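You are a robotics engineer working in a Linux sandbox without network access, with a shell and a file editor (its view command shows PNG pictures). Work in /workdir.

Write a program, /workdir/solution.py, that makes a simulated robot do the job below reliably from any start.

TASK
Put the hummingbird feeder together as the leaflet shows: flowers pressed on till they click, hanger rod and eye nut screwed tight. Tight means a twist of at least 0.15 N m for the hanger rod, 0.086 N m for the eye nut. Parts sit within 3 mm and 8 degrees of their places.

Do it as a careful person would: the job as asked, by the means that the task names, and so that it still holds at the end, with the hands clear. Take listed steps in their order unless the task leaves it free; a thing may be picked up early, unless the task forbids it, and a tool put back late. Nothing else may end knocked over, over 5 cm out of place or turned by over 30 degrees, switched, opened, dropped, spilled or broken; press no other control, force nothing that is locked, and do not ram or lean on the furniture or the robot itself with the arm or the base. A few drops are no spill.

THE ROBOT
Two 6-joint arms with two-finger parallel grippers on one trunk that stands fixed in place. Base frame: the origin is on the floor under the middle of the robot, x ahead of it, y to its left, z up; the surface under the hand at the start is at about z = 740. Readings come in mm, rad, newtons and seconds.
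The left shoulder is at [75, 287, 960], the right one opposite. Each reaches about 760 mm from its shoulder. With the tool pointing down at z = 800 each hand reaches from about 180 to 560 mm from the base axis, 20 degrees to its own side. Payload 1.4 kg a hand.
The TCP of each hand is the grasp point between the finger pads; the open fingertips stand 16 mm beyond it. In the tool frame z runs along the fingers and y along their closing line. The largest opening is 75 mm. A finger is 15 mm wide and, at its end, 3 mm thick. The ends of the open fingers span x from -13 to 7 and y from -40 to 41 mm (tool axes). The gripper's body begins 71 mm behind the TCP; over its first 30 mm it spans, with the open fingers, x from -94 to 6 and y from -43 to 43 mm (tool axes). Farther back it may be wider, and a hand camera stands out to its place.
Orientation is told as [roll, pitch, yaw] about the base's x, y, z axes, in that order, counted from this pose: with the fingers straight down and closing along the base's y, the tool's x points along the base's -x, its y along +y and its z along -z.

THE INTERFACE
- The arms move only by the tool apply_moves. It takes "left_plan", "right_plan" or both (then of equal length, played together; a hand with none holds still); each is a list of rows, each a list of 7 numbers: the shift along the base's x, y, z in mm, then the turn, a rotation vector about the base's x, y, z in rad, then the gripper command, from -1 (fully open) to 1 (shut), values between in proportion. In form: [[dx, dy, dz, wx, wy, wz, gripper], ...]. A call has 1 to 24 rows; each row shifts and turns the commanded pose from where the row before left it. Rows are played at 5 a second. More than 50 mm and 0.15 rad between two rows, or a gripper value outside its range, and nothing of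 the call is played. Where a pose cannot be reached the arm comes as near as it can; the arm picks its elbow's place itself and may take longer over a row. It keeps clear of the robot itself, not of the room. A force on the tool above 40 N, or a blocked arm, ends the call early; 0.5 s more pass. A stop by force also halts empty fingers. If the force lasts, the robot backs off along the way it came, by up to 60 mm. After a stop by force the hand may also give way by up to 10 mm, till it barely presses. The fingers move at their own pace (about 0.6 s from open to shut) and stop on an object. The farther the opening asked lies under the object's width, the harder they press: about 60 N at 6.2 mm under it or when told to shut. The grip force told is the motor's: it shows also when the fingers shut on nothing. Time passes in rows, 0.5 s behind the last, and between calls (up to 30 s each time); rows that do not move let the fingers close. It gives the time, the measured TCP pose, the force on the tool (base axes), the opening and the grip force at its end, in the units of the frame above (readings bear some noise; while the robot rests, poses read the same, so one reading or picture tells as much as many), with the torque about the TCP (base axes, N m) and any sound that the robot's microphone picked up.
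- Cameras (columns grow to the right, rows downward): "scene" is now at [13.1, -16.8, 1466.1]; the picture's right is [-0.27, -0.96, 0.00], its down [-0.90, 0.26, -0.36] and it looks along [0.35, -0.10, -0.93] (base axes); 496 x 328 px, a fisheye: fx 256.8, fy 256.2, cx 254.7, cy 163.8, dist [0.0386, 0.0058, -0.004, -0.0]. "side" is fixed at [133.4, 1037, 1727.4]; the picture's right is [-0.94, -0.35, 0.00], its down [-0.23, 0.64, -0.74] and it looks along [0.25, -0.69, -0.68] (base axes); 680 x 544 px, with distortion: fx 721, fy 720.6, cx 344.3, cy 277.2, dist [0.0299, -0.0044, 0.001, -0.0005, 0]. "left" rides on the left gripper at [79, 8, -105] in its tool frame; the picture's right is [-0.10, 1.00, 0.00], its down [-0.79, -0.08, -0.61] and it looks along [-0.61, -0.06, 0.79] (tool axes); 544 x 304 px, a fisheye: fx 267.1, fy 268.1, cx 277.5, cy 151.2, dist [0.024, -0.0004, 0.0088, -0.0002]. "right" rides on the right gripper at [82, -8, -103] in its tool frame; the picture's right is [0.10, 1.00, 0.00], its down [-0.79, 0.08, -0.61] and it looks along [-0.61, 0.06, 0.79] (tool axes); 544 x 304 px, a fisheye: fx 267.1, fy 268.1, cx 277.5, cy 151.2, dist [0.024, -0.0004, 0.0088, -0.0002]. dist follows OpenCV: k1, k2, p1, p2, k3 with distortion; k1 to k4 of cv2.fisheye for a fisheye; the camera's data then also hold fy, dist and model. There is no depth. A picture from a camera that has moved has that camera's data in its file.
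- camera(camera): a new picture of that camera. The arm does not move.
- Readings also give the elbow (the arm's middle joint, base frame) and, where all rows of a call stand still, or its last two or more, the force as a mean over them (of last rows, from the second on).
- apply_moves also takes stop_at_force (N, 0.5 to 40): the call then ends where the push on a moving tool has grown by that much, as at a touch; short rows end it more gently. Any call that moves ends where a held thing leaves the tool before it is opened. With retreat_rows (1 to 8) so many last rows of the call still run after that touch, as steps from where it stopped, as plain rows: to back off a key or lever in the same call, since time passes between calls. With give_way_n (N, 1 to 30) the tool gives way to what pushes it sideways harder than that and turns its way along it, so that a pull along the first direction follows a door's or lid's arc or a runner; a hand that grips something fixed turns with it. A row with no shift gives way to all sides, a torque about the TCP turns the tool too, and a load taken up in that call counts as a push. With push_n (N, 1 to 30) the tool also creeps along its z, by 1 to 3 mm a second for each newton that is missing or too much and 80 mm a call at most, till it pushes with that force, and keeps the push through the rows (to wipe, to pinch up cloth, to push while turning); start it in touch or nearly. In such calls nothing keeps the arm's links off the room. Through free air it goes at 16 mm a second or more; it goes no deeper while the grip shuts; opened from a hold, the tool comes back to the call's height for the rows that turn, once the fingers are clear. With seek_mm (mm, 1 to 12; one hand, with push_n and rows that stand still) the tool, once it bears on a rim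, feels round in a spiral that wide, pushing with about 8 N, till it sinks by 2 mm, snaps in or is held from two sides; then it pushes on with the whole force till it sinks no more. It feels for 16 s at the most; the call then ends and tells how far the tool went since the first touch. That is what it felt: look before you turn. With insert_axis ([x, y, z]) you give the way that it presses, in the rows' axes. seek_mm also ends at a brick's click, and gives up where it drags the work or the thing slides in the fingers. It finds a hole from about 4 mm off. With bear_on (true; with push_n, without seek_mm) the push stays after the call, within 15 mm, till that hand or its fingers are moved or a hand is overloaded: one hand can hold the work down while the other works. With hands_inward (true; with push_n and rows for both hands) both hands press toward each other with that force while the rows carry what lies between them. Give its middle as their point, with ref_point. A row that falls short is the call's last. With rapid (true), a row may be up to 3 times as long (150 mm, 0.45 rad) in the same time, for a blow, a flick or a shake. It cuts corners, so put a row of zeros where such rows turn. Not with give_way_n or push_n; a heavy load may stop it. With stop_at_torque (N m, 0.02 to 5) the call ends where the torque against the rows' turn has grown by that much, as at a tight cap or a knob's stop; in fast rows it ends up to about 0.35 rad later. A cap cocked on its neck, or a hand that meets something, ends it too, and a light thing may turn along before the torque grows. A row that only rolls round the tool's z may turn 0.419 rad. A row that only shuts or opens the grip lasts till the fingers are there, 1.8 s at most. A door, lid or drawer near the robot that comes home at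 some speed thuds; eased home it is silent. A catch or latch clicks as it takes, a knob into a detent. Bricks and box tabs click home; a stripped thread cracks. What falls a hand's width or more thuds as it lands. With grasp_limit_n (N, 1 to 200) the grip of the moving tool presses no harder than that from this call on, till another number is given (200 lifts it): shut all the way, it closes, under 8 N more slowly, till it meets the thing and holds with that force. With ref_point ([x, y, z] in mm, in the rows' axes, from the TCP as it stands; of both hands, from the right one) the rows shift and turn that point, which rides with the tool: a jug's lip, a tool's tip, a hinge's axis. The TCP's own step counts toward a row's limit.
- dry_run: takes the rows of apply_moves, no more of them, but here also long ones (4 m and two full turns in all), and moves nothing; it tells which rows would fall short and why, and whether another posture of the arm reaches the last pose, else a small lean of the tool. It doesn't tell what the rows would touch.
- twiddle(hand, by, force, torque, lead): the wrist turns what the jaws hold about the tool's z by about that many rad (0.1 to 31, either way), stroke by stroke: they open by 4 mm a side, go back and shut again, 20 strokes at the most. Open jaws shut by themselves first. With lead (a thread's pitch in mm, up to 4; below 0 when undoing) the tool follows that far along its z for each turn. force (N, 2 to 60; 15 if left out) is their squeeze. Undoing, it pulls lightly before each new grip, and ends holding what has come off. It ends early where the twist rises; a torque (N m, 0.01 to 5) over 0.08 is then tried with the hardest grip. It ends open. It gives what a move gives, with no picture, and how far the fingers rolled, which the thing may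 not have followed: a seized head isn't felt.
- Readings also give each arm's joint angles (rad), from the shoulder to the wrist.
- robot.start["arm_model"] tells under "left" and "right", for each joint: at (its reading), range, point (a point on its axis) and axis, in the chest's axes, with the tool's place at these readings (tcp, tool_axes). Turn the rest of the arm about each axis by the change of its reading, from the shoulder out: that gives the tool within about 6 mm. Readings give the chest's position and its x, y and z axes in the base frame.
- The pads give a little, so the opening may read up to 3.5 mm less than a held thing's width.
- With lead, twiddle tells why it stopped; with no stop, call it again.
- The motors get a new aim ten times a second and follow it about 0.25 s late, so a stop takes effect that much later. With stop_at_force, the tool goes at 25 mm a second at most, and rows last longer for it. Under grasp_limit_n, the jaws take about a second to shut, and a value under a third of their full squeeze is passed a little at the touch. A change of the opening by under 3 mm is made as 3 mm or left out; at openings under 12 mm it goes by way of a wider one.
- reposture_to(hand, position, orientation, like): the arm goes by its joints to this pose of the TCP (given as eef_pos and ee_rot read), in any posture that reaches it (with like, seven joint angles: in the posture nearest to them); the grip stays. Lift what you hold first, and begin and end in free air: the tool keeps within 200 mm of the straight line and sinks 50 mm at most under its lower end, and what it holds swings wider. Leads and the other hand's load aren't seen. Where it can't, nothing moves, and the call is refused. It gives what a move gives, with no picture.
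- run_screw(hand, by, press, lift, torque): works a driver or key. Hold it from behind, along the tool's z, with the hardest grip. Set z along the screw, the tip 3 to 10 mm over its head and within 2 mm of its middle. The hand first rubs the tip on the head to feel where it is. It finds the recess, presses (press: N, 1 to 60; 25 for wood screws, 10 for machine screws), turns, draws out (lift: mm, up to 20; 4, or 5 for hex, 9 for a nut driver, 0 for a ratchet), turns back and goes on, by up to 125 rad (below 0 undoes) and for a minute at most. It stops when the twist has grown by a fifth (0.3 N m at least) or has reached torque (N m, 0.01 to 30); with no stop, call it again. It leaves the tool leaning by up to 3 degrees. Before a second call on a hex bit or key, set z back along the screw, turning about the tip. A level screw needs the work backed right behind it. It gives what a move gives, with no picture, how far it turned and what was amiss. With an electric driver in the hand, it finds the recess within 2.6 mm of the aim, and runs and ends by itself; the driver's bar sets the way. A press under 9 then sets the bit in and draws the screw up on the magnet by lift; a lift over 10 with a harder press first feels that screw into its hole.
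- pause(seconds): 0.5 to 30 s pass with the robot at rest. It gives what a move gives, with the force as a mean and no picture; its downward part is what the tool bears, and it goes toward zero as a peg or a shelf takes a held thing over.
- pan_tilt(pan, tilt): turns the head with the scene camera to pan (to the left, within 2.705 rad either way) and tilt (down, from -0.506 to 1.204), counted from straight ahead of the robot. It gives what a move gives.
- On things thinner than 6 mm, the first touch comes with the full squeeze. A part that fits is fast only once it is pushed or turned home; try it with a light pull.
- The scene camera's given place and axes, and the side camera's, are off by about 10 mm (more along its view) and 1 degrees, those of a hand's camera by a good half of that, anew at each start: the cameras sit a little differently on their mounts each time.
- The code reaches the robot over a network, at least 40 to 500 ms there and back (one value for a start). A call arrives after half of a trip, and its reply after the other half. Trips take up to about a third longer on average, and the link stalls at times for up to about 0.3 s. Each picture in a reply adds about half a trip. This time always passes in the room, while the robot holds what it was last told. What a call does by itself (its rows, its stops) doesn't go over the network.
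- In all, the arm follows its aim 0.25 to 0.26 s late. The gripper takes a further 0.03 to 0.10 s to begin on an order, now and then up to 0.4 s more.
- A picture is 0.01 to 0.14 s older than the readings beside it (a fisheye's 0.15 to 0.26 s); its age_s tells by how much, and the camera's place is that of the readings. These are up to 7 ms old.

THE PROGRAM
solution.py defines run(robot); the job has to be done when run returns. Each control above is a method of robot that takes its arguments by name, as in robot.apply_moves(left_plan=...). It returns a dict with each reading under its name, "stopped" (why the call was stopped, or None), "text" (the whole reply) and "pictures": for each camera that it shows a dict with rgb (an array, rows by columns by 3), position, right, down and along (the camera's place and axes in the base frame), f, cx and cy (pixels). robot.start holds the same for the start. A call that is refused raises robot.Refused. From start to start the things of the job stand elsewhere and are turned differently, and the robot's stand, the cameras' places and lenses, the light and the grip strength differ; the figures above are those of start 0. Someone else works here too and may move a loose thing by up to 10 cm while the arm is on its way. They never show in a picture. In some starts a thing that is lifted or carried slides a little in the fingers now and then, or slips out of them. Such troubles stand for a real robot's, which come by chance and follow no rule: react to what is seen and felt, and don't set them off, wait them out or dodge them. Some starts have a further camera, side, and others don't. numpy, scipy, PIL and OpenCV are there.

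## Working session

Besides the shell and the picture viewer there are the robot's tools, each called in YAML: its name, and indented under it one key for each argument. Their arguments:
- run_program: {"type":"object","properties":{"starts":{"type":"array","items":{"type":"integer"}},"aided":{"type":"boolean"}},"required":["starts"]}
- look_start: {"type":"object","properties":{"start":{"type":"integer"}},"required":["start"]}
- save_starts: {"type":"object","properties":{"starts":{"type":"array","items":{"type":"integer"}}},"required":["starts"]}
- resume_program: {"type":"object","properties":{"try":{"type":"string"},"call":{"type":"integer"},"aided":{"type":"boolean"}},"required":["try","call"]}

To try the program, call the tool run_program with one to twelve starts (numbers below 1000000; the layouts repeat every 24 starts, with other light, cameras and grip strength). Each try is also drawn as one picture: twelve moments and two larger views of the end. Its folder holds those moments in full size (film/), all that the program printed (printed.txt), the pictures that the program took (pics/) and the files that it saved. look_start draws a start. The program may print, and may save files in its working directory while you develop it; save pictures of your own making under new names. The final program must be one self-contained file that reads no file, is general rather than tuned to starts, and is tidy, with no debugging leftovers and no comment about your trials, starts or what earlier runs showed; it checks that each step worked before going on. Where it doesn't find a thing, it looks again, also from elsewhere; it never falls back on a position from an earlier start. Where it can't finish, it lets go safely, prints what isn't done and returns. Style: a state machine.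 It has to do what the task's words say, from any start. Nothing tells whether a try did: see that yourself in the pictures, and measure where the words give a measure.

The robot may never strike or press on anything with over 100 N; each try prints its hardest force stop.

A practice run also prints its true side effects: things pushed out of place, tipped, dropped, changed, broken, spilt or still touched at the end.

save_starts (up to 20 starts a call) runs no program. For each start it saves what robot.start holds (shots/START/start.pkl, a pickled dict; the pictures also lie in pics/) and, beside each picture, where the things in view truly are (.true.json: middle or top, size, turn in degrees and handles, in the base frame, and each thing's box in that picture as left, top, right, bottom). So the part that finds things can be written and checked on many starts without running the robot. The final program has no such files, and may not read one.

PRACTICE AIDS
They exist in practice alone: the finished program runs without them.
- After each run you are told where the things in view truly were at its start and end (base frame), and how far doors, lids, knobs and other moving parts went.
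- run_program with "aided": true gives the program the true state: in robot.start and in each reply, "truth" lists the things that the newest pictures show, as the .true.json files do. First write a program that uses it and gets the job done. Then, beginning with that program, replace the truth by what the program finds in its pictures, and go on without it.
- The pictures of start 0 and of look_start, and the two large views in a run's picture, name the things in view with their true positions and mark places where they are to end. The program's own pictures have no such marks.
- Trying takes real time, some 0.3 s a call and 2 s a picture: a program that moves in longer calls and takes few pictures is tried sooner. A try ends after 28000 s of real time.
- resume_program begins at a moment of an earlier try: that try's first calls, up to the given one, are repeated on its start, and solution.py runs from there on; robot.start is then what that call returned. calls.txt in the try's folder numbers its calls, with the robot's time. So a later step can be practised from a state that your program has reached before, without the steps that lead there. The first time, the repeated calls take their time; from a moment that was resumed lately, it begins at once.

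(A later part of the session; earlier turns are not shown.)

```bash
cd /workdir && cat src/p7_arm.py src/p4_world.py
```

```text
# ---------------------------------------------------------------- moving the arms

TRAIL = np.array([5, 22, 17, 11, 11, 11]) * 1e-3      # how far friction lets each joint trail its command
SCATTER = np.array([1.5, 3, 4, 3, 1.8, 2]) * 1e-3
STIFFNESS = np.array([80, 80, 80, 10, 10, 10]) * 1e3  # N mm / rad
SUBSETS = [np.flatnonzero(bits) for bits in itertools.product((0, 1), repeat=6)][1:]
FULL_OPENING = 75.0
STALE_ROWS = 180


def effort(side, q, force):
    """The joint commands, beyond q, with which the TCP pushes with this force."""
    return 0 if force is None else forward(side, q)[1][:3].T @ force / STIFFNESS


class Arm:
    """Commands one soft arm so that its joints, rather than its commands, end where they are wanted."""

    def __init__(self, rig, side):
        self.rig, self.side, self.chain = rig, side, rig.world.chains[side]
        self.trail = np.array([-TRAIL, TRAIL])
        self.way = np.zeros(6)
        self.span = FULL_OPENING
        self.sync(self.q, exact=False)

    @property
    def q(self):
        return self.chain.q

    @property
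    def opening(self):
        return self.rig.reading[self.side + "_gripper_width"]

    def tool(self):
        return self.chain.tool()

    def sync(self, aim, exact):
        self.aim, self.command = aim.copy(), forward(self.side, aim)[0]
        self.rows = 0 if exact else STALE_ROWS

    def refresh(self):
        """The robot's own command creeps off the one that is kept here, so it is set anew from time to time."""
        if self.rows >= STALE_ROWS:
            self.reposture(np.clip(self.aim, Q_LOW + 0.01, Q_HIGH - 0.01))

    def reposture(self, q):
        """Goes to these joint angles by the robot's own means, after which the command is known exactly."""
        T = forward(self.side, q)[0]
        R = T[:3, :3] @ DOWN
        angles = [math.atan2(R[2, 1], R[2, 2]), -math.asin(R[2, 0]), azimuth(R[:, 0])]
        reply = self.rig.call("reposture_to", hand=self.side, position=T[:3, 3].tolist(), orientation=angles,
                              like=np.insert(q, 2, 0).tolist())
        self.sync(self.q if reply["stopped"] else q, exact=not reply["stopped"])

    def strides(self, a, b):
        """The fewest rows, as a fraction, in which the tool gets from one set of joint angles to another."""
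        step = forward(self.side, (a + b) / 2)[1] @ (b - a)
        return max(norm(step[:3]) / 46, norm(step[3:]) / 0.14, abs(b - a).max() / 0.16)

    def play(self, aims, **options):
        """Plays joint commands as rows. The robot rounds rows, so they are rounded here and the rest is carried on."""
        rows = []
        for aim in np.clip(aims, Q_LOW + 0.005, Q_HIGH - 0.005):
            for part in np.linspace(self.aim, aim, int(self.strides(self.aim, aim)) + 2)[1:]:
                step = difference(forward(self.side, part)[0], self.command)
                step = np.r_[step[:3].round(1), step[3:].round(3)]
                self.command, self.aim = nudged(self.command, step), part
                rows.append([*step.tolist(), round(1 - 2 * self.span / FULL_OPENING, 3)])
        self.rows += len(rows)
        for first in range(0, len(rows), 24):
            reply = self.rig.call("apply_moves", **{self.side + "_plan": rows[first:first + 24]}, **options)
            if reply["stopped"] or "out of reach" in reply["text"]:
                self.sync(self.q, exact=False)
                self.refresh()
                raise Trouble(reply["stopped"] or f"the {self.side} arm has fallen short")

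    def set_fingers(self, span, squeeze=None):
        self.span = float(np.clip(span, 0, FULL_OPENING))
        self.play([self.aim] * 4, **({"grasp_limit_n": squeeze} if squeeze else {}))

    def allowance(self, way):
        return self.trail.mean(0) + way * (self.trail[1] - self.trail[0]) / 2

    def learn(self, before, way):
        """Learns the friction from the joints that have just moved in free air."""
        for j in np.flatnonzero((abs(way) > 0.99) & ((self.q - before) * way > 0.002)):
            end = int(way[j] > 0)
            miss = self.aim[j] - self.q[j] - self.trail[end, j]
            miss = np.clip(miss, -0.012, 0.012) * (abs(miss) < 0.03)
            self.trail[end, j] += 0.6 * miss
            self.trail[1 - end, j] += 0.3 * miss
        half = np.clip((self.trail[1] - self.trail[0]) / 2, 0.6 * TRAIL, 1.6 * TRAIL)
        self.trail = np.clip(self.trail.mean(0), -0.03, 0.03) + np.outer([-1, 1], half)

    def follow(self, goals, pace=0.7, force=None, free=True):
        """Goes through these joint angles, easing in and out, and pushes with the given force on top."""
        points = np.array([self.q, *goals])
        marks = np.cumsum([0] + [self.strides(a, b) + 1e-6 for a, b in zip(points, points[1:])])
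        calls = int(marks[-1] / pace / 18) + 1
        speeds = np.minimum(1, (np.arange(int(marks[-1] / calls / pace) + 4) + 1) / 3)
        speeds *= np.minimum(1, np.arange(len(speeds), 0, -1) ** 1.3 / 6)
        for call in range(calls):
            before = last = self.q
            aims = []
            for mark in (call + np.cumsum(speeds) / speeds.sum()) * marks[-1] / calls:
                goal = np.array([np.interp(mark, marks, column) for column in points.T])
                self.way = np.clip(self.way + (goal - last) / 0.002, -1, 1)
                aims.append(goal + self.allowance(self.way) + effort(self.side, goal, force))
                last = goal
            self.play(aims + aims[-1:])
            if free and force is None:
                self.learn(before, self.way)

    def push(self, q, force):
        """Changes the push at these joint angles smoothly to this force."""
        end = q + effort(self.side, q, force)
        self.play([*np.linspace(self.aim, end, 5)[1:], end])

    def trace(self, tools, pace, **options):
        self.follow([self.chain.reach(T) for T in tools], pace, **options)

    def glide(self, T, pace=0.25, **options):
        """Moves the tool along a straight line."""
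        start = self.tool()
        step = difference(T, start)
        count = int(max(norm(step[:3]) / 12, norm(step[3:]) / 0.08)) + 1
        self.trace([nudged(start, step * (k + 1) / count) for k in range(count)], pace, **options)

    def swivel(self, T, axis, start, end, **options):
        """Takes the tool through the poses that T has when turned about an upright axis from one angle to another."""
        angles = np.linspace(start, end, int(abs(end - start) / 0.1) + 2)[1:]
        self.trace([pose(rot_z(angle), axis) @ shifted(T, -axis) for angle in angles], 0.85, **options)

    def twist(self):
        """The torque against a clockwise turn, the wrist's own friction included."""
        return self.rig.reading[self.side + "_moment"][2]

    def trim(self, error, point, tolerance):
        """Takes out a small error in the pose of a point on the tool, with as few joints as will do it."""
        T, J = forward(self.side, self.q)
        J = np.linalg.solve(tolerance, lever(point - self.tool()[:3, 3]) @ J)
        error, best = np.linalg.solve(tolerance, error), None
        for joints in SUBSETS:
            A = J[:, joints]
            turn = np.linalg.solve(A.T @ A + 20 * np.eye(len(joints)), A.T @ error)
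            cost = norm(error - A @ turn) ** 2 + norm(A * SCATTER[joints]) ** 2
            if best is None or cost < best[0]:
                best = cost, joints, turn
        _, joints, turn = best
        before, change = self.q, np.zeros(6)
        change[joints] = turn
        self.way = np.sign(change)
        aim = before + change + self.allowance(self.way)
        self.play([aim + self.way * np.clip(0.006 - abs(change) / 2, 0, 1), aim, aim])
        self.learn(before, self.way)
        stuck = (self.q - before) * self.way < 0.0008
        self.trail += 0.0015 * np.array([np.minimum(self.way, 0), np.maximum(self.way, 0)]) * stuck

    def settle(self, goal, point, tolerance, tries=6):
        """Trims the tool's pose till a point on it, given in the tool's frame, is as near its goal as asked."""
        for allowed in [1] * tries + [2] * 4:
            at = self.tool() @ pose(t=point)
            error = difference(goal @ pose(t=point), at)
            if abs(np.linalg.solve(tolerance, error)).max() < allowed:
                break
            self.trim(error, at[:3, 3], tolerance)

    def dip_way(self, point):
        """How a point on the tool moves, for each mm that it sinks, when only the shoulder turns."""
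        T, J = forward(self.side, self.q + self.chain.offsets(self.q))
        way = lever(T[:3, :3] @ point)[:3] @ J[:, 1]
        return way / -way[2], -1 / way[2]

    def dip(self, point, depth):
        """Lowers the hand by the shoulder alone, so that friction keeps the other joints just where they are."""
        self.way = np.array([0, 1.0, 0, 0, 0, 0])
        start = self.q + self.allowance(self.way)
        end = start + self.way * depth * self.dip_way(point)[1]
        self.play([*np.linspace(start, end, int(depth / 1.5) + 2), end])


class Rig:
    """The robot, with all that it has learnt from its readings and pictures."""

    def __init__(self, robot):
        self.robot, self.reading = robot, robot.start
        self.clicked = False
        self.world = World(robot.start)
        self.sight = Sight(self.world)
        self.arms = {side: Arm(self, side) for side in SIDES}

    def call(self, control, **arguments):
        self.reading = getattr(self.robot, control)(**arguments)
        self.clicked |= bool(re.search("heard:.*(snap|click)", self.reading["text"]))
        for side in SIDES:
            self.world.follow(side, joints_read(side, self.reading))
        return self.reading

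    def picture(self, name, masked=True):
        picture = self.robot.camera(camera=name)["pictures"][name]
        return self.sight.view(name, picture, self.arms[name].opening if masked and name in SIDES else None)


# ---------------------------------------------------------------- the filter

class Chain:
    """How an arm truly lies against its readings: its values are a part of the filter's state."""

    ZERO, SAG, LASH, BASE, MOUNT, PLAY, DRIFT = (slice(a, b) for a, b in itertools.pairwise((0, 6, 12, 18, 24, 30, 36, 39)))
    SIZE = 39
    MEAN = np.r_[0, 0.02, 0, 0, 0, 0, 0, 0, 0, 0.003, 0.003, 0, -0.002, 0, 0, 0, -0.0015, -0.0013,
                 0, 0, 2.5, 0, -0.02, 0, np.zeros(15)]
    SPREAD = np.r_[[0.035] * 6, 0, 0, 0, 0.0015, 0.0015, 0.002, [0.0008] * 6, 7, 7, 6, 0.01, 0.012, 0.01,
                   [6] * 3, [0.007] * 3, 0.001, 0.001, 0.001, 0.0015, 0.0015, 0.002, [0.4] * 3]

    def __init__(self, side, q, first):
        self.side, self.q, self.slot = side, q, slice(first, first + self.SIZE)
        self.x = self.MEAN.copy()
        self.heading = np.zeros(6)

    def load(self, q):
        """To which side of its slack the hand's weight pulls each joint."""
        T, J = forward(self.side, q)
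        return np.tanh(-0.015 * (lever(T[:3, :3] @ [-34, 0, -115]) @ J)[2] / 0.05)

    def offsets(self, q):
        return self.x[self.ZERO] + self.x[self.SAG] * self.load(q) + self.x[self.LASH] * self.heading + self.x[self.PLAY]

    def base(self):
        foot = pose(t=arm_base(self.side))
        return shifted(nudged(foot, self.x[self.BASE]), self.x[self.DRIFT]) @ inv(foot)

    def mount(self):
        return nudged(nominal_mount(self.side), self.x[self.MOUNT])

    def tool(self, q=None, exact=True):
        q = self.q if q is None else q
        return self.base() @ forward(self.side, q + (self.offsets(q) if exact else self.x[self.ZERO]))[0]

    def joints(self, T, exact=True):
        """The readings at which the tool truly has this pose."""
        q = inverse(self.side, inv(self.base()) @ T)
        if not exact or np.isnan(q).any():
            return q - self.x[self.ZERO]
        return q - self.offsets(q - self.x[self.ZERO])

    def reach(self, T):
        """The readings for this pose or, where the arm is too short for it, for the tool leaning outward a little."""
        across = unit(np.cross(T[:3, 3] - arm_base(self.side), UP))
        for angle in np.arange(0, 0.5, 0.01):
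            q = self.joints(pose(rotation(angle * across) @ T[:3, :3], T[:3, 3]))
            if slack(q) > -0.015:
                return q
        raise Trouble(f"the {self.side} arm can't reach there")

    def drift(self):
        """How far the hand may be off its reckoned place; the most when the arm is stretched."""
        return self.SPREAD[self.DRIFT] + 25 * max(0, 0.85 - self.q[2]) ** 2

    def sensitivity(self):
        """The tool's step for a change of each value."""
        T, J = forward(self.side, self.q + self.offsets(self.q))
        return np.hstack([J, J * self.load(self.q), J * self.heading, lever(T[:3, 3] - arm_base(self.side)),
                          np.zeros((6, 6)), J, np.eye(6, 3)])


class World:
    """The estimate of the arms, the cameras and the parts, with one covariance over all of them."""

    HEAD = slice(2 * Chain.SIZE, 2 * Chain.SIZE + 6)

    def __init__(self, start):
        self.chains = {side: Chain(side, joints_read(side, start), k * Chain.SIZE) for k, side in enumerate(SIDES)}
        self.head = np.zeros(6)
        self.block = None
        first = self.HEAD.stop
        self.bodies = [Body(kind, slice(first + 6 * k, first + 6 * k + 6)) for k, kind in enumerate(KIT)]
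        self.P = np.diag(np.r_[Chain.SPREAD, Chain.SPREAD, 9, 9, 15, [0.015] * 3, np.zeros(6 * len(KIT))] ** 2)

    def known(self):
        return [body for body in self.bodies if not body.lost]

    def built(self):
        return [body for body in self.bodies if body.fitted and not body.hand]

    def held(self):
        return next((body for body in self.bodies if body.hand), None)

    def pose(self, body):
        return self.chains[body.hand].tool() @ body.T if body.hand else body.T

    def rows(self, slot, block):
        S = np.zeros((6, len(self.P)))
        S[:, slot] = block
        return S

    def tool_frame(self, side):
        """A frame is a pose together with its step, in base axes, for a change of the state."""
        chain = self.chains[side]
        return chain.tool(), self.rows(chain.slot, chain.sensitivity())

    def carried_frame(self, side, T, slot):
        tool, S = self.tool_frame(side)
        R = tool[:3, :3]
        return tool @ T, lever(R @ T[:3, 3]) @ S + self.rows(slot, both(R))

    def body_frame(self, body):
        if body.hand:
            return self.carried_frame(body.hand, body.T, body.slot)
        return body.T, self.rows(body.slot, np.eye(6))

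    def mount_slot(self, side):
        first = self.chains[side].slot.start
        return slice(first + Chain.MOUNT.start, first + Chain.MOUNT.stop)

    def camera_frame(self, view):
        if view.name in SIDES:
            return self.carried_frame(view.name, self.chains[view.name].mount(), self.mount_slot(view.name))
        return view.told @ nudged(pose(), self.head), self.rows(self.HEAD, both(view.told[:3, :3]))

    @staticmethod
    def relative(frame, other):
        """The other frame as seen from the first."""
        (A, SA), (B, SB) = frame, other
        return inv(A) @ B, both(A[:3, :3].T) @ (SB - lever(B[:3, 3] - A[:3, 3]) @ SA)

    def absorb(self, H, info, pull):
        """Takes in evidence, in information form, on the step H times the state's change."""
        PH = self.P @ H.T
        gain = PH @ np.linalg.inv(np.eye(len(H)) + info @ H @ PH)
        change = gain @ pull
        self.P -= gain @ info @ PH.T
        self.P = (self.P + self.P.T) / 2
        for chain in self.chains.values():
            chain.x += change[chain.slot]
        self.head += change[self.HEAD]
        for body in self.bodies:
            if body.T is not None:
                body.T = nudged(body.T, change[body.slot])

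    def absorb_fit(self, H, fit, doubt=None):
        """Takes in a fitted outline. The doubt is added to the state's only if the fit calls for it."""
        bend = 0.3 * (norm(fit.step[:3]) / 20 + norm(fit.step[3:]) / 0.1) ** 2
        floor = np.diag(np.r_[[0.05 + bend] * 3, [0.002 + bend / 100] * 3] ** 2)
        damping = np.linalg.inv(np.eye(6) + fit.info @ floor)
        info, pull = damping @ fit.info, damping @ fit.pull
        if doubt is not None:
            narrow = H @ self.P @ H.T
            gains = [pull @ C @ np.linalg.solve(np.eye(6) + info @ C, pull)
                     for C in (narrow, narrow + H @ doubt @ (H @ doubt).T)]
            if gains[1] - gains[0] > 14:
                self.blur(doubt)
        self.absorb(H, info, pull)

    def require(self, H, step, spread):
        """Takes in that H times the state's change is this step."""
        info = np.diag(np.broadcast_to(spread, len(H)) ** -2.0)
        self.absorb(H, info, info @ step)

    def follow(self, side, q):
        """Notes new joint readings; the farther a joint went, the less is known of its play."""
        chain = self.chains[side]
        moved = q - chain.q
        chain.q = q
        chain.heading = np.clip(chain.heading + moved * (abs(moved) > 0.0008) / 0.003, -1, 1)
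        travel = abs(moved) + 0.1 * abs(moved).max()
        keep, spread = np.ones(Chain.SIZE), np.r_[Chain.SPREAD[:Chain.DRIFT.start], chain.drift()]
        keep[Chain.PLAY], keep[Chain.DRIFT] = np.exp(-travel / 0.15), math.exp(-travel.max() / 0.3)
        chain.x *= keep
        self.P[chain.slot] *= keep[:, None]
        self.P[:, chain.slot] *= keep
        self.P[chain.slot, chain.slot] += np.diag((1 - keep ** 2) * spread ** 2)

    def doubt(self, bodies, spread, pivot=None, axes=np.eye(3)):
        """The change of the state for steps of this spread that the bodies make together about a pivot."""
        G = np.zeros((len(self.P), 6))
        pivot = bodies[0].T[:3, 3] if pivot is None else pivot
        for body in bodies:
            G[body.slot] = lever(body.T[:3, 3] - pivot) @ both(axes) * spread
        return G

    def hand_doubt(self, name):
        """The change of the state if the hand that bears this camera is off its reckoned place."""
        G = np.zeros((len(self.P), 3))
        if name in SIDES:
            G[self.chains[name].slot][Chain.DRIFT] = np.diag(self.chains[name].drift() / 2)
        return G

    def blur(self, doubt):
        self.P += doubt @ doubt.T

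    def renew(self, body, T, H):
        """Gives a body a new pose whose error is H times the state's error."""
        self.P[body.slot] = H @ self.P
        self.P[:, body.slot] = self.P @ H.T
        body.T = T

    def place(self, body, T, spread):
        self.renew(body, T, np.zeros((6, len(self.P))))
        body.hand, body.lost = None, False
        self.blur(self.doubt([body], spread))

    def attach(self, body, side):
        if body.socketed and self.block is not None:
            self.block[:2, 3] = body.T[:2, 3]
        self.renew(body, *self.relative(self.tool_frame(side), self.body_frame(body)))
        body.hand, body.lost, body.socketed = side, False, False

    def detach(self, body):
        self.renew(body, *self.body_frame(body))
        body.hand = None
```

```bash
cd /workdir && cat src/p5_sight.py src/p3_parts.py
```

```text
# ---------------------------------------------------------------- finding and following the parts

GRID = 4.0
PLANE = np.stack(np.meshgrid(np.arange(-120, 1000, GRID), np.arange(-880, 880, GRID), indexing="ij"), -1)
WITHIN_REACH = ((np.hypot(PLANE[..., 0] - 60, abs(PLANE[..., 1]) - 300) < 840)
                & ((PLANE[..., 0] > 195) | (abs(PLANE[..., 1]) > 460)))
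RESTING = np.array([1, 1, 0, 0, 0, 0])
FIRM = np.array([0, 0, 0.1, 0.002, 0.002, 0])
SPIN = np.array([0, 0, 0, 0, 0, 1])
SLIDE = np.array([2, 0.3, 3, 0.02, 0.1, 0.03])
GOOD_FIT = 0.5


def table_map(view, camera, image, height):
    """An image seen from straight above, for what lies at this height over the table; 0 where it is hidden."""
    uv = view.project(act(inv(camera), np.dstack([PLANE, np.full(PLANE.shape[:2], TABLE_Z + height)])))
    return sample(image, uv) * view.shows(uv)


def from_above(camera, spot):
    """Whether a camera looks down on a spot steeply enough to tell how far off it is."""
    return unit(camera[:3, 3] - [*spot, TABLE_Z])[2] > 0.45


def mean_over(image, mask):
    return cv2.filter2D(np.float32(image), -1, np.float32(mask) / mask.sum(), borderType=cv2.BORDER_CONSTANT)


def offsets(extent):
    steps = np.arange(-int(extent / GRID), int(extent / GRID) + 1) * GRID
    return np.stack(np.meshgrid(steps, steps, indexing="ij"), -1)


def band(inner, outer):
    distance = np.linalg.norm(offsets(outer), axis=-1)
    return (distance >= inner) & (distance <= outer)


class Sight:
    """Turns pictures into knowledge of the world."""

    def __init__(self, world):
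        self.world = world
        self.disproved = []
        self.table_colour = dict.fromkeys(("scene", *SIDES), np.log([103.0, 148.0, 147.0]))

    def view(self, name, picture, opening=None):
        view = View(picture, self.table_colour[name])
        view.name, self.table_colour[name] = name, view.table_colour
        if name not in SIDES:
            view.told = pose(np.array([picture[axis] for axis in ("right", "down", "along")]).T, picture["position"])
            self.world.P[World.HEAD, World.HEAD] += np.diag([1.0] * 3 + [0.002 ** 2] * 3)
        elif opening is not None:
            hide_hand(view, inv(self.world.chains[name].mount()), opening)
        return view

    def locate_camera(self, view, opening):
        """Finds the camera's place on the hand from the empty fingers."""
        world, side = self.world, view.name
        still = np.zeros((6, len(world.P)))
        mount = world.chains[side].mount(), world.rows(world.mount_slot(side), np.eye(6))
        T, H = world.relative(mount, (pose(), still))
        fit = Fit(view, lambda now: finger_outline(view, now, opening), T, H @ world.P @ H.T)
        if fit.score > GOOD_FIT:
            world.absorb(H, fit.info, fit.pull)
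        return fit.score > GOOD_FIT

    def around(self, camera, body, T):
        """The solids of the other things that may overlap this part in the picture."""
        centre, solids = act(T, body.kind.middle), []
        if self.world.block is not None and not body.socketed:
            solids.append((BLOCK, inv(camera) @ self.world.block))
        for other in self.world.known():
            M = inv(camera) @ self.world.pose(other)
            middle = act(M, other.kind.middle)
            room = body.kind.span / norm(centre) + other.kind.span / norm(middle)
            apart = other is not body and not (other.buried and body.extras)
            if apart and norm(unit(middle) - unit(centre)) < 1.3 * room:
                solids += placed(other.shape(norm(middle) < 330), M)
        return solids

    def fit(self, view, camera, body, T, covariance):
        distance = norm(act(T, body.kind.middle))
        spacing = max(2 * distance / view.focal[0], body.kind.radius / 14)
        shape, others = body.shape(distance < 330 or body.kind is not FLOWER), self.around(camera, body, T)
        return Fit(view, lambda now: outline(view, shape, now, others, spacing), T, covariance)

    def observe(self, view, body, doubt=None):
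        """Fits a part near where it is expected, with this further doubt, and learns from it if it is there.

        Returns True if it is, False if it is plainly not, and None if the picture can't tell.
        """
        world = self.world
        camera = world.camera_frame(view)
        T, H = world.relative(camera, world.body_frame(body))
        further = np.zeros((6, 6)) if doubt is None else H @ doubt
        fit = self.fit(view, camera[0], body, T, H @ world.P @ H.T + further @ further.T)
        distance = norm(act(T, body.kind.middle))
        plain = distance < 330 and fit.count > 25
        if fit.score < GOOD_FIT or fit.surprise > 5.5:
            return False if plain else None
        world.absorb_fit(H, fit, doubt)
        body.sure |= plain and from_above(camera[0], world.pose(body)[:2, 3])
        if body.turn_matters and not body.turn_known and distance < (230 if body.kind is FLOWER else 380):
            self.find_turn(view, body)
        return True

    def find_turn(self, view, body):
        """Tries all turns of a part's spokes, pegs or petals against the picture."""
        kind, camera = body.kind, self.world.camera_frame(view)[0]
        T = inv(camera) @ self.world.pose(body)
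        pixel = norm(T[:3, 3]) / view.focal[0]
        count = int(kind.period * 0.75 * kind.radius / (1.6 * pixel)) + 3
        angles = (np.arange(count) - count // 2) * kind.period / count
        details = [lathe for lathe in kind.full + body.extras if norm(lathe.T[:2, 3]) > 1]
        others = self.around(camera, body, T) + placed([lathe for lathe in kind.full if lathe not in details], T)
        scores = np.zeros(count)
        for k, angle in enumerate(angles):
            turned = T @ pose(rot_z(angle))
            line = outline(view, details, turned, others, 2.5 * pixel)
            if len(line.points) > 15:
                offset, clear = find_edges(view, line, view.project(act(turned, line.points)), 1.6)
                scores[k] = np.mean(clear * np.exp(-0.5 * offset ** 2))
        if scores.max() > max(0.1, 1.6 * np.median(scores)):
            body.T = body.T @ pose(rot_z(angles[scores.argmax()]))
            body.turn_known = True
            self.world.blur(self.world.doubt([body], SPIN * kind.period / count, axes=body.T[:3, :3]))
            self.observe(view, body)

    def track(self, view, first=()):
        """Follows the given parts and the loose ones that are near enough; returns those that were seen."""
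        world = self.world
        eye = inv(world.camera_frame(view)[0])
        sizes = {}
        for body in world.known():
            middle = act(eye @ world.pose(body), body.kind.middle)
            size = view.focal[0] * body.kind.span / norm(middle)
            inside = (abs(view.project(middle) - view.size / 2) < view.size / 2 + size).all()
            if inside and (body in first or not body.fitted and (size > 11 or view.name not in SIDES)):
                sizes[body] = size * (1 + body.sure) * (1 + 2 * (body in first))
        near = sorted(sizes, key=sizes.get, reverse=True)
        seen = [body for body in near if self.follow(view, body)]
        built = [body for body in near if body in world.built()]
        if not set(built) & set(seen) and any(self.follow_feeder(view, body, 9) for body in built):
            seen += [body for body in built if self.follow(view, body)]
        return seen

    def follow_feeder(self, view, body, spread):
        """Finds a fitted part again though all that is built may have been pushed about so far."""
        return self.observe(view, body, self.world.doubt(self.world.built(), spread * (RESTING + 0.01 * SPIN)))

    def follow(self, view, body):
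        """Finds a part again though it may have slid in the fingers or been pushed; a loose one may get lost."""
        world = self.world
        if body.hand:
            return any(self.observe(view, body, world.doubt([body], spread * SLIDE, np.zeros(3))) for spread in (1, 3))
        if body.fitted:
            return self.follow_feeder(view, body, 1)
        lying = abs(body.T[2, 2]) < 0.5
        if lying and not body.sure and norm(world.camera_frame(view)[0][:3, 3] - body.T[:3, 3]) < 330:
            body.lost = True
            self.search(view, [body])
            body.lost = False
        for spread in (1, 9):
            pushed = world.doubt([body], spread * (RESTING + SPIN * (0.03 if lying else 0.01)))
            seen = self.observe(view, body, np.hstack([pushed, world.hand_doubt(view.name)]))
            if seen is not False:
                return seen
        self.give_up(body)
        return False

    def give_up(self, body):
        """Notes that a loose part is not where it was thought to be."""
        body.lost = True
        if not body.sure:
            self.disproved.append(act(body.T, body.kind.middle)[:2])

    def seeds(self, view, camera, body):
        """Places on the table, within the arms' reach, that have this part's colour and size."""
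        kind = body.kind
        height = 12 if kind.radius < 30 else min(20, 0.6 * kind.height)
        own, wood, ground = (table_map(view, camera, image, height) for image in (
            view.colour[kind.colour], view.colour[WOOD], view.colour[TABLE] + view.glare * (kind.colour != WHITE)))
        patch = band(66, 96) if kind is RING else band(0, 0.9 * min(kind.radius, 13 if kind is NUT else 99))
        rim = band(1.2 * kind.radius + 4, 1.2 * kind.radius + 24)
        match = (mean_over(own, patch) - 0.6 * mean_over(own, rim)) * (mean_over(ground + wood, rim) > 0.35)
        if kind.colour in (YELLOW, BRASS):
            on_wood = mean_over(wood, band(12, 24))
            match *= (on_wood > 0.25) if body.socketed else (on_wood < 0.25) & (mean_over(wood, patch) < 0.12)
        match *= WITHIN_REACH
        peaks = (match > 0.12) & (match == cv2.dilate(match, np.uint8(band(0, max(22, kind.radius)))))
        return PLANE[peaks][np.argsort(-match[peaks])[:10]]

    def guess(self, view, camera, body, spot, rest, turn):
        """The score and pose of a part if it lies in this way at about this spot."""
        kind, eye = body.kind, inv(camera)
        tilt, height = kind.rests[rest]
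        R = rot_z(turn) @ rot_x(tilt)
        core = R @ UP * 12
        T = eye @ pose(R, [spot[0] - core[0], spot[1] - core[1], TABLE_Z + height + 5 * body.socketed])
        H = self.world.camera_frame(view)[1][2]
        G = both(eye[:3, :3]) @ lever(-core) * [5, 5, 0.5 + math.sqrt(H @ self.world.P @ H), 0.01, 0.01, 0.2]
        fit = self.fit(view, camera, body, T, G @ G.T)
        T = nudged(T, fit.step)
        covered, brightness = overlap(view, body.shape(), T, self.around(camera, body, T), kind)
        score = (fit.score * min(1, fit.count / 14) + covered) / 2
        if kind is FLOWER:
            score *= np.clip(1.15 + 2 * brightness, 0.55, 1)
        seen = camera @ T
        R = rot_z(rotvec(seen[:3, :3] @ R.T)[2]) @ R
        return score, pose(R, [*seen[:2, 3], TABLE_Z + height + 5 * body.socketed]), rest

    def options(self, view, camera, body, any_rest):
        """The likely poses of a lost part in the picture, each with its score."""
        kind = body.kind
        body.turn_known = kind is NUT
        ways = [(rest, k * PI / 6) for rest in (range(len(kind.rests)) if any_rest else [body.rest])
                for k in range(12 if abs(math.sin(kind.rests[rest][0])) > 0.5 else 6 if kind is NUT else 1)]
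        for spot in self.seeds(view, camera, body):
            near = norm(camera[:3, 3] - [*spot, TABLE_Z]) < 380
            disproved = not near and any(norm(spot - other) < 25 for other in self.disproved)
            if from_above(camera, spot) and not disproved and not self.taken(camera, spot, kind):
                score, T, rest = max((self.guess(view, camera, body, spot, *way) for way in ways), key=lambda g: g[0])
                if score > (0.6 if kind is GUARD else 0.5 if near or kind.colour != BRASS else 0.33):
                    yield score, T, rest, kind

    def search(self, view, bodies, any_rest=False):
        """Looks all over the picture for lost parts, the least mistakable first; returns those that were found."""
        found = []
        for kinds in ((DISH,), (RING, COVER, GUARD, MOAT), (ROD,), (FLOWER, NUT)):
            camera = self.world.camera_frame(view)[0]
            wanted = {body.kind: body for body in bodies if body.kind in kinds}.values()
            options = [option for body in wanted for option in self.options(view, camera, body, any_rest)]
            for _, T, rest, kind in sorted(options, key=lambda option: -option[0]):
                body = next((b for b in bodies if b.kind is kind and b.lost), None)
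                if body and not self.taken(camera, act(T, kind.middle)[:2], kind):
                    self.adopt(view, body, T, rest)
                    found.append(body)
        return found

    def adopt(self, view, body, T, rest):
        world = self.world
        world.place(body, T, 25 * RESTING + FIRM)
        body.rest, body.sure, body.turn_known = rest, False, body.kind is NUT
        if abs(T[2, 2]) < 0.5 or body.kind is NUT:
            world.blur(world.doubt([body], [0, 0, 0.3, 0.01, 0.01, 0.2]))
            world.blur(world.doubt([body], 0.1 * SPIN, axes=T[:3, :3]))
        seen, H = world.relative(world.camera_frame(view), world.body_frame(body))
        world.require(skew(unit(seen[:3, 3])) @ H[:3], np.zeros(3), norm(seen[:3, 3]) / view.focal[0])
        self.observe(view, body)

    def taken(self, camera, spot, kind):
        """Whether a known part stands at this spot or covers it in the picture."""
        sight_line = np.linspace([*spot, TABLE_Z + 12], camera[:3, 3], 200)
        for other in self.world.known():
            T = self.world.pose(other)
            gap = norm(act(T, other.kind.middle)[:2] - spot)
            if not other.hand and gap < max(22, 0.8 * min(kind.radius, other.kind.radius) + 0.5 * other.kind.radius):
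                return True
            if other.kind.colour in (kind.colour, BRASS) and other.kind.distance(act(inv(T), sight_line)).min() < 4:
                return True
        return False


# ---------------------------------------------------------------- the parts

class Kind:
    """What is known of a part beforehand.

    The plain shape is round; the full one has the spokes, pegs or petals, which repeat by the period.
    The hull is a set of rings round it, each from an inner to an outer radius and from one height to another.
    Each rest is a tilt about x and the height of the part's origin when it lies so on the table.
    """

    def __init__(self, name, colour, hull, plain, full=None, period=0.0, rests=()):
        self.name, self.colour, self.hull, self.period = name, colour, np.array(hull, float), period
        self.plain, self.full = plain, full or plain
        self.rests = [(0.0, 0.0), *rests]
        self.radius, self.height = self.hull[:, 1].max(), self.hull[:, 3].max()
        self.middle = UP * self.height / 2
        self.span = math.hypot(self.radius, self.height / 2)

    def distance(self, points):
        """How far points in the part's frame lie outside its hull."""
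        r, z = np.hypot(points[..., :1], points[..., 1:2]), points[..., 2:]
        inner, outer, low, high = self.hull.T
        across, along = np.maximum(np.where(inner > 0, inner - r, -99), r - outer), np.maximum(low - z, z - high)
        return (np.hypot(np.maximum(across, 0), np.maximum(along, 0)) + np.minimum(np.maximum(across, along), 0)).min(-1)

    def cloud(self):
        """Points all over the hull."""
        return np.vstack([circle(r, int(r / 2.6) + 4, z) for inner, outer, low, high in self.hull
                          for r in np.linspace(inner, outer, int((outer - inner) / 18) + 2)
                          for z in np.linspace(low, high, int((high - low) / 18) + 2)])


class EyeNut(Kind):
    def distance(self, points):
        barrel = np.maximum(np.hypot(points[..., 0], points[..., 1]) - 10, abs(points[..., 2] - 7.6) - 7.6)
        eye = np.hypot(np.hypot(points[..., 0], points[..., 2] - 33) - 13.4, points[..., 1]) - 2.8
        return np.minimum(barrel, eye)

    def cloud(self):
        return np.vstack([circle(10, 8), circle(10, 8, 15.2), act(EYE[0].T, circle(16.2, 12))])


def ring_of(count, profile, colour, T, flush=-1):
    return [Lathe(profile, colour, pose(rot_z(2 * PI * k / count)) @ T, flush) for k in range(count)]


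PEG_CIRCLE = 44.0
HOOPS = [Lathe([(66.8, 0), (71.15, 0), (71.15, 8.45), (66.8, 8.45), (66.8, 0)], GREEN),
         Lathe([(90.8, 11.4), (93.9, 11.4), (96, 13.5), (96, 17.4), (93.9, 19.5), (90.8, 19.5), (88.7, 17.4),
                (88.7, 13.5), (90.8, 11.4)], GREEN)]
SPOKES = ring_of(8, [(2.6, 0), (2.6, 22.9)], GREEN, pose(rot_y(1.06), [71, 0, 3.3]))
LID = [Lathe([(4.24, 0), (65.9, 0), (65.9, 3), (11.9, 6), (11.9, 24), (4.24, 24), (4.24, 0)], RED)]
PEGS = ring_of(5, [(8.8, 2), (8.8, 8), (3.33, 8), (3.33, 13.6), (2.5, 14.6), (0, 14.6)], RED, pose(t=[PEG_CIRCLE, 0, 0]))
CALYX = [(3.3, 6), (3.3, 0), (7.87, 0), (7.87, 9.1), (12.3, 17.45)]
PETALS = ring_of(5, [(0, 17.45), (6.28, 17.45), (6.28, 18.3), (0, 18.3)], YELLOW, pose(t=[7.28, 0, 0]), 2)
BARREL = [Lathe([(4.17, 3), (4.17, 0), (9.85, 0), (9.85, 15.4), (4.6, 19), (0, 19)], BRASS)]
EYE = [Lathe(circle(2.7, 12)[[*range(12), 0], :2] + [13.5, 0], BRASS, pose(rot_x(PI / 2), [0, 0, 33]))]
ROD_SOCKET = [Lathe([(30, 0), (30, 8), (13.5, 8)], -1)]
BLOCK = Box([-27, -27, 0], [87, 27, 14])

DISH = Kind("dish", RED, [(0, 73, 0, 24), (0, 64.4, 0, 36), (0, 4, 0, 73)], [
    Lathe([(0, 0), (46.6, 0), (63, 19.5)], -1),
    Lathe([(63, 19.5), (73, 19.8), (73, 23.7), (64.4, 23.7), (64.4, 35.6), (61.2, 35.6),
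           (61.2, 20.1), (44.4, 3.9), (8.6, 3.9), (6.7, 35.8), (0, 35.8)], RED),
    Lathe([(0, 35.8), (4, 35.8), (4, 72), (3, 73), (0, 73)], BRASS)])
RING = Kind("perch ring", GREEN, [(66.8, 71.2, 0, 8.5), (88.7, 96, 11.4, 19.5)], HOOPS, HOOPS + SPOKES, PI / 4)
COVER = Kind("cover", RED, [(0, 66, 0, 6), (35, 53, 0, 11.5), (0, 11.9, 0, 24)], LID, LID + PEGS, 2 * PI / 5)
FLOWER = Kind("flower", YELLOW, [(0, 7.9, 0, 18.3), (0, 13.5, 13, 18.3)],
              [Lathe(CALYX + [(12.8, 17.5), (12.8, 18.3), (0, 18.3)], YELLOW)],
              [Lathe(CALYX + [(3.5, 17.5), (3.5, 18.4), (1.8, 18.4), (1.8, 10)], YELLOW, flush=6)] + PETALS,
              2 * PI / 5, [(PI, 18.3), (1.29, 7.56)])
ROD = Kind("hanger rod", BRASS, [(0, 13, 0, 22), (0, 4, 0, 105), (0, 9.9, 49.6, 51.8)], [
    Lathe([(4.2, 5), (4.2, 0), (13, 0), (13, 19.2), (3.95, 24.6), (3.95, 49.6), (9.85, 49.6), (9.85, 51.8), (2.9, 51.8),
           (2.9, 104.2), (2.1, 105), (0, 105)], BRASS)], rests=[(1.67, 14.85)])
GUARD = Kind("rain guard", WHITE, [(0, 70, 0, 9), (0, 50, 0, 17), (0, 11.9, 0, 34)], [
    Lathe([(3.2, 15), (68, 0), (70.1, 0), (70.1, 2.7), (44.5, 13.8), (11.9, 18.6), (11.9, 34), (3.2, 34), (3.2, 15)], WHITE)])
MOAT = Kind("ant moat", GREEN, [(0, 23, 0, 23.2)], [
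    Lathe([(3.4, 0), (20.75, 0), (22.9, 21.3), (19.7, 21.3), (18.75, 3.3), (8.07, 3.3), (8.07, 23.2), (3.4, 23.2),
           (3.4, 0)], GREEN)], rests=[(PI, 23.2), (1.47, 20.65)])
NUT = EyeNut("eye nut", BRASS, [(0, 10, 0, 49.2), (0, 16.2, 22, 44)], BARREL + EYE, period=PI, rests=[(1.798, 13.17)])
KIT = [DISH, RING, COVER, FLOWER, FLOWER, FLOWER, FLOWER, FLOWER, ROD, GUARD, MOAT, NUT]


SHIFTING, TURNING, FITTING = range(3)
PAD_MIDDLE, PAD_END, PAD_CORNER, FINGERTIP = (0, 0), (1, 10.5), (3.9, 12.7), (6, 16)


class Hold:
    """A way to grasp a part: a point of it lies at a place (x, z) on the pads, with the fingers so far apart.

    The grade is the most exacting use that it is good for. Without a closing direction the fingers may close any way
    across the part's axis; slant is how far they may be askew for shifting the part. A hold at the pads' corners lies
    so near the table that it is taken with the fingers resting there.
    """

    def __init__(self, grade, point, pad, width, closing=None, slant=0.0):
        self.grade, self.point, self.in_tool = grade, np.array(point, float), np.array([pad[0], 0.0, pad[1]])
        self.width, self.closing, self.slant, self.low = width, closing, slant, pad == PAD_CORNER


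HOLDS = {
    DISH: [Hold(FITTING, 62 * UP, PAD_MIDDLE, 8)],
    RING: [Hold(FITTING, 92.35 * way + 15.4 * UP, (0.7, 7), 7.3, way) for way in circle(1, 16)[1::2]],
    COVER: [Hold(FITTING, 16 * UP, (1, 10), 23.8), Hold(TURNING, 20 * UP, PAD_END, 23.8)],
    FLOWER: [Hold(FITTING, 17.5 * UP, (0.6, 6), 26), Hold(TURNING, 17.5 * UP, PAD_END, 26),
             Hold(TURNING, 4 * UP, PAD_END, 15.7)],
    ROD: [Hold(FITTING, 50.7 * UP, PAD_MIDDLE, 19.7), Hold(TURNING, 72 * UP, PAD_MIDDLE, 5.8),
          Hold(TURNING, 80 * UP, PAD_END, 5.8, slant=0.3)],
    GUARD: [Hold(FITTING, 27 * UP, (1, 10), 23.8), Hold(TURNING, 30 * UP, PAD_END, 23.8)],
    MOAT: [Hold(FITTING, 20 * UP, (0.3, 3), 45.6), Hold(TURNING, 19 * UP, PAD_END, 45.6)],
    NUT: [Hold(FITTING, 36 * UP, PAD_MIDDLE, 5.6, (0, 1, 0)), Hold(TURNING, 33 * UP, PAD_CORNER, 32.4, (1, 0, 0)),
          Hold(TURNING, 7 * UP, (1, 10), 20, (1, 0, 0), 0.3),
          *(Hold(SHIFTING, 33 * UP, PAD_CORNER, 32.4, rot_y(angle)[:, 0]) for angle in (-0.4, 0.4)),
          Hold(SHIFTING, (0, -2, 24), PAD_CORNER, 50, UP, 0.1)]}


class Body:
    """One part. Its pose is told in the tool's frame while a hand holds it, else in the base frame."""

    def __init__(self, kind, slot):
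        self.kind, self.slot = kind, slot
        self.T = None
        self.hand = None
        self.rest = int(kind is NUT)
        self.lost = True
        self.sure = False
        self.turn_known = False
        self.turn_matters = bool(kind.period)
        self.fitted = False
        self.buried = False
        self.socketed = kind is ROD
        self.extras = []

    def shape(self, detailed=True):
        own = self.kind.full + self.extras if detailed and self.turn_known else self.kind.plain
        return own + ROD_SOCKET * self.socketed

    def take_on(self, other, place):
        """Adds the shape of a part that stands fast and upright at this place on it."""
        T = pose(rot_z(azimuth(self.T[:3, :3].T @ other.T[:3, 0])), place)
        self.extras += [Lathe(lathe.profile, lathe.colour, M, lathe.flush) for lathe, M in placed(other.shape(), T)]
        other.buried = True
```

```bash
cd /workdir && cat dev/trace.py dev/again.py dev/ck.py dev/ovl.py dev/stat.py dev/resume.py; ls runs/032_start114
```

```text
# DEV-ONLY tracing
import pickle, time, traceback, os, functools
np.set_printoptions(precision=1,suppress=True,linewidth=200)
LIMIT=[1150,4200]
class Watchdog(Exception): pass
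class Logged:
    def __init__(s, robot):
        s.t0 = time.time()
        s._r = robot; s.start = robot.start; s.Refused = robot.Refused; s.log = [('start', {}, s.slim(robot.start))]
    def slim(s, r):
        r = dict(r); r['pictures'] = {k: {a: b for a, b in p.items() if a != 'rgb'} for k, p in r.get('pictures', {}).items()}
        return r
    def __getattr__(s, n):
        if n.startswith('_'): raise AttributeError(n)
        f = getattr(s._r, n)
        def g(**kw):
            if len(s.log) > LIMIT[0] or time.time() - s.t0 > LIMIT[1]: raise Watchdog(f'watchdog after {len(s.log)} calls')
            r = f(**kw); s.log.append((n, kw, s.slim(r)))
            snd=[l for l in r['text'].split('\n') if n=='apply_moves' and not l.startswith(('left_','right_','chest','head ','t:','left joints','right joints','stop'))]
            if snd or r.get('stopped'): tr('   !!',snd,r.get('stopped'))
            return r
        return g
D={'job':None,'out':[],'base':0}
def ncall(): return len(D['job'].rig.robot.log)-1+D['base']
def tr(*a):
    D['out'].append(f"{ncall():4d} "+' '.join(str(x) for x in a))
def short(b): return b.kind.name.split()[-1][:4]+(str(D['job'].world.bodies.index(b)-2) if b.kind is FLOWER else '')
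def rel():
    j=D['job']; b=j.world.held()
    b=b or (j.step.body if j.step.body.fitted else None)
    if b is None or b is not j.step.body or j.step.support is None or (j.rest is not None and not b.fitted): return ''
    T=j.world.pose(b); p=T[:3,3]-j.step.place(0)
    return f"rel {p[0]:.2f} {p[1]:.2f} h {p[2]:.2f} tilt {T[0,2]*1e3:.0f} {T[1,2]*1e3:.0f}" if norm(p[:2])<30 else ''
def wrapm(cls,name,after):
    old=getattr(cls,name)
    @functools.wraps(old)
    def f(self,*a,**k):
        r=old(self,*a,**k); after(self,r,*a,**k); return r
    setattr(cls,name,f)
FITS=[]
wrapm(Sight,'fit',lambda s,r,view,cam,body,T,C: FITS.append((body,r)))
_study=Job.study
def study(self,view,first,any_rest):
    FITS.clear(); t=time.time(); r=_study(self,view,first,any_rest); d={}
    for b,f in FITS:
        if f.count and b in first: d.setdefault(b,[]).append(f)
    b=self.world.held()
    tr('  look',view.name,f'{time.time()-t:.1f}s',' '.join(f"{short(b)}:{v[0].score:.2f}/{v[0].count}/{v[0].surprise:.1f}"+('' if b in r else 'X') for b,v in d.items()),f'+{len(r)}',
       'lost '+','.join(short(b) for b in self.world.bodies if b.lost) if any(b.lost for b in self.world.bodies) else '',
       f"inhand {b.T[:3,3]} {b.T[:3,2]*1e3}" if b else '',rel())
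    return r
Job.study=study
def fz(a): return a.rig.reading.get(a.side+'_mean force',a.rig.reading[a.side+'_force'])
wrapm(Arm,'dip',lambda s,r,*a: tr('  dip',rel(),fz(s)))
wrapm(Arm,'settle',lambda s,r,goal,point,*a,**k: tr('  settled',difference(goal@pose(t=point),s.tool()@pose(t=point))*[1,1,1,1e3,1e3,1e3],rel()))
wrapm(Arm,'glide',lambda s,r,T,**k: tr('  glide',difference(T,s.tool())[:3],rel(),fz(s)) if k.get('force') is not None or k.get('free')==False else 0)
wrapm(Arm,'set_fingers',lambda s,r,*a: tr('  fingers',s.span,s.opening,s.rig.reading[s.side+'_gripper_force'],rel()))
wrapm(Arm,'push',lambda s,r,q,f: tr('  push %.0f'%norm(f),rel(),fz(s)) if norm(f) else 0)
TW=[]
wrapm(Arm,'swivel',lambda s,r,*a,**k: TW.append('%.2f(%.0f)'%(s.twist(),fz(s)[2])) if 'force' in k else 0)
wrapm(Job,'screw',lambda s,r: (tr('  twists',' '.join(TW),'turned %.1f'%s.step.thread.turned,rel()),TW.clear()))
wrapm(Planner,'choose_site',lambda s,r,*a: tr('  site',s.site))
wrapm(Planner,'berth',lambda s,r,*a: tr('  berth',r[0],r[1][:,2]*10))
def state(name):
    old=getattr(Job,name)
    def f(self):
        g=self.grasp
        D['state']=name
        if name not in ('choose','make_room','screw') and not (name=='regrip' and self.step.thread and self.step.thread.turned>4): tr(name.upper(),short(self.body) if self.body else '',f"t={self.rig.reading['t']:.0f}",*((g.side,'rest',self.rest,'hold',g.hold.point,f'lean {math.acos(-g.R[2,2]):.2f} cant {g.R[2,1]:.2f} cost {g.cost:.1f}') if name in('pick','tow') else ()),self.draws if name=='tow' else '')
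        if name in ('choose','press','fit','regrip','set_down','recover','leave'):
            r=self.rig.robot; n=ncall(); self.rig.robot=None; rd=self.rig.reading; self.rig.reading=r.slim(rd)
            os.makedirs('ck',exist_ok=True); pickle.dump((name,Pk.dumps(self)),open(f'ck/{n}.pkl','wb')); self.rig.robot=r
        try: return old(self)
        except Exception as e: tr('TROUBLE',repr(e)); raise
    f.__name__=name; setattr(Job,name,f)
class Pk:
    """pickles with this module's classes and constants by name"""
    @staticmethod
    def table():
        G=globals(); t={k:v for k,v in G.items() if isinstance(v,(type,Kind)) and (isinstance(v,Kind) or v.__module__==Job.__module__)}
        t.update({f'hold {k.name} {i}':h for k,hs in HOLDS.items() for i,h in enumerate(hs)}); return t
    @staticmethod
    def dumps(o):
        import io,copyreg; ids={id(v):k for k,v in Pk.table().items()}; f=io.BytesIO()
        class P(pickle.Pickler):
            def persistent_id(s,x): return ids.get(id(x))
        P(f,2).dump(o); return f.getvalue()
    @staticmethod
    def loads(b):
        import io; t=Pk.table()
        class U(pickle.Unpickler):
            def persistent_load(s,k): return t.get(k)
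        return U(io.BytesIO(b)).load()
for _n in ('survey','choose','find','pick','set_down','fit','press','screw','recover','inspect','make_room','find_feeder','regrip','leave','finish','tow'):
    if hasattr(Job,_n): state(_n)
RESUME=None
def run(robot):
    robot=Logged(robot); t0=time.time()
    try:
        if RESUME:
            name,b=pickle.load(open(RESUME[0],'rb')); job=D['job']=Pk.loads(b); job.rig.robot=robot; D['base']=int(RESUME[0].split('/')[-1][:-4])
            if hasattr(job.room,'block'): job.world.block=job.room.block@pose(rot_z(0.095),[-30,0,0]); del job.room.block
            job.survey=getattr(job,RESUME[1] or name)
        else: job=D['job']=Job(robot)
        job.run()
    except Exception: tr(traceback.format_exc()); print(traceback.format_exc()[-500:])
    finally:
        tr('END t=%.0f'%D['job'].rig.reading['t'],' '.join(f'{short(b)}:{D["job"].world.pose(b)[:3,3]}' for b in D['job'].world.known() if b.kind is not FLOWER))
        pickle.dump(robot.log,open('log.pkl','wb')); open('trace.txt','w').write('\n'.join(D['out'])+'\n'); print(f'real {time.time()-t0:.0f}s cpu {time.process_time():.0f}s')
# re-runs the program from a checkpoint on the logged replies (tolerant of differing call counts); prints its trace
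import sys,os; sys.path.insert(0,'/workdir/dev')
from ovl import *
import replay
class End(Exception): pass
class Again:
    Refused=RuntimeError
    def __init__(s,run,n,last): s.L=replay.load('/workdir/runs/'+run); s.i=n; s.last=last; s.grip=None
    log=property(lambda s:range(s.i+1))
    def slim(s,r): return r
    def step(s):
        s.i+=1
        if s.i>s.last: raise End
        return s.L[s.i][2]
    def camera(s,camera):
        j=S.D['job']
        while s.L[s.i+1][0]!='camera':
            j.rig.reading=r=s.step()
            for x in S.SIDES: j.world.follow(x,S.joints_read(x,r))
        r=s.step(); return dict(r,pictures={k:replay.pic(p) for k,p in r['pictures'].items()})
    def move(s,**kw):
        j=S.D['job']; nxt=s.L[s.i+1]
        if 'grasp_limit_n' in kw:
            while 'grasp_limit_n' not in s.L[s.i+1][1]: s.step()
        elif nxt[0]=='camera' or 'grasp_limit_n' in nxt[1]: return j.rig.reading
        return s.step()
    apply_moves=reposture_to=pan_tilt=move
def again(run,n,last,state=None,prep=None):
    os.makedirs('/tmp/ag',exist_ok=True); os.chdir('/tmp/ag')
    name=pickle.load(open(f'/workdir/runs/{run}/ck/{n}.pkl','rb'))[0]; j=load(run,n); j.rig.robot=Again(run,n,last); S.D['out'].clear()
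    if prep: prep(j)
    j.survey=getattr(j,state or name)
    try: j.run()
    except End: pass
    return j
if __name__=='__main__':
    again(sys.argv[1],int(sys.argv[2]),int(sys.argv[3])); print('\n'.join(S.D['out']))
import sys,pickle; sys.path.insert(0,'/workdir/dev'); import build
open('/tmp/sol.py','w').write(build.source()+open('/workdir/dev/trace.py').read()); sys.path.insert(0,'/tmp'); import sol as S
import numpy as np
class Fake:
    log=[0]; Refused=RuntimeError
def load(run,n):
    name,b=pickle.load(open(f'/workdir/runs/{run}/ck/{n}.pkl','rb')); j=S.Pk.loads(b); S.D['job']=j; j.rig.robot=Fake(); return j
_load=load
def load(run,n):
    j=_load(run,n)
    if hasattr(j.room,'block'): j.world.block=j.room.block@S.pose(S.rot_z(0.095),[-30,0,0])
    for b in j.world.bodies: b.__dict__.setdefault('extras',[])
    return j
# usage: ovl.py out half scale run:call:name[:bodyidx] ...   overlay of the model at a checkpoint on its newest picture
import sys,glob,json,cv2,pickle; sys.path.insert(0,'/workdir/dev')
from ck import *
def getview(j,run,n):
    L=pickle.load(open(f'/workdir/runs/{run}/log.pkl','rb'))
    import replay
    L=replay.load(f'/workdir/runs/{run}'); base=getattr(getview,'base',0); i=n-base
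    while L[i][0]!='camera': i-=1
    (c,p),=L[i][2]['pictures'].items(); p=replay.pic(p)
    return j.sight.view(c,p,j.arms[c].opening if c in S.SIDES else None)
def draw(j,v,b,half,sc):
    cam=j.world.camera_frame(v); T,H=j.world.relative(cam,j.world.body_frame(b))
    f=j.sight.fit(v,cam[0],b,T,H@j.world.P@H.T+np.diag([.3]*3+[1e-4]*3)); T=S.nudged(T,f.step)
    c=v.project(S.act(T,b.kind.middle)); x0,y0=(c-half).astype(int)
    im=cv2.warpAffine(np.uint8(v.rgb[:,:,::-1]),np.float32([[sc,0,-x0*sc],[0,sc,-y0*sc]]),(2*half*sc,2*half*sc),flags=cv2.INTER_CUBIC)
    for p,m,bd in zip(v.project(S.act(T,f.line.points)),f.matched,f.line.border):
        cv2.circle(im,tuple(((p-[x0,y0])*sc).round().astype(int)),1,((0,255,0) if bd else (255,255,0)) if m>0.4 else ((0,0,255) if bd else (255,0,255)),-1)
    cv2.putText(im,'%.2f'%f.score,(3,14),0,0.5,(0,255,255),1); return im
if __name__=='__main__':
    half,sc=int(sys.argv[2]),int(sys.argv[3]); ims=[]
    for a in sys.argv[4:]:
        run,n,k=a.split(':'); j=load(run,int(n)); ims.append(draw(j,getview(j,run,int(n)),j.world.bodies[int(k)],half,sc))
    cols=min(len(ims),3)
    while len(ims)%cols: ims.append(ims[0]*0)
    cv2.imwrite(sys.argv[1],np.vstack([np.hstack(ims[i:i+cols]) for i in range(0,len(ims),cols)]))
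# per run: taps per fit, picks, troubles, last twists
import sys,re,glob
for d in sorted(glob.glob(f'/workdir/runs/{sys.argv[1]}_start*'),key=lambda d:int(d.split('start')[1])):
    out=[];cur=None;tw=[];last=None
    for l in open(d+'/trace.txt'):
        w=l.split()
        if len(w)<2: continue
        if w[1]=='FIT': cur=[w[2][:2],0]; out.append(cur)
        elif w[1]=='dip' and cur: cur[1]+=1
        elif w[1] in('PICK','PRESS','LEAVE','REGRIP'):
            cur=None
            if w[1]=='LEAVE' and last: out.append(['('+last+')','']); last=None
        elif w[1]=='SET_DOWN': out.append(['~'+w[2][:2],''])
        elif w[1] in('TROUBLE','INSPECT','FIND','FIND_FEEDER'): out.append([w[1][:4],'@'+w[0]])
        elif w[1]=='twists': last=' '.join(re.findall(r'(\.\d\d)\(',l)[-2:])+' '+re.search(r'turned (\d+)',l)[1]
    print(d.split('start')[1],' '.join(f'{a}{b}' for a,b in out))
RESUME=('/workdir/runs/021_start48/ck/243.pkl',None)
LIMIT[0]=75
Step.pushes=property(lambda s:(10, 16, 22, 28, 34) if s.body.kind is FLOWER else (3,))
calls.txt
ck
film
film.png
log.pkl
pics
printed.txt
solution.py
trace.txt
```

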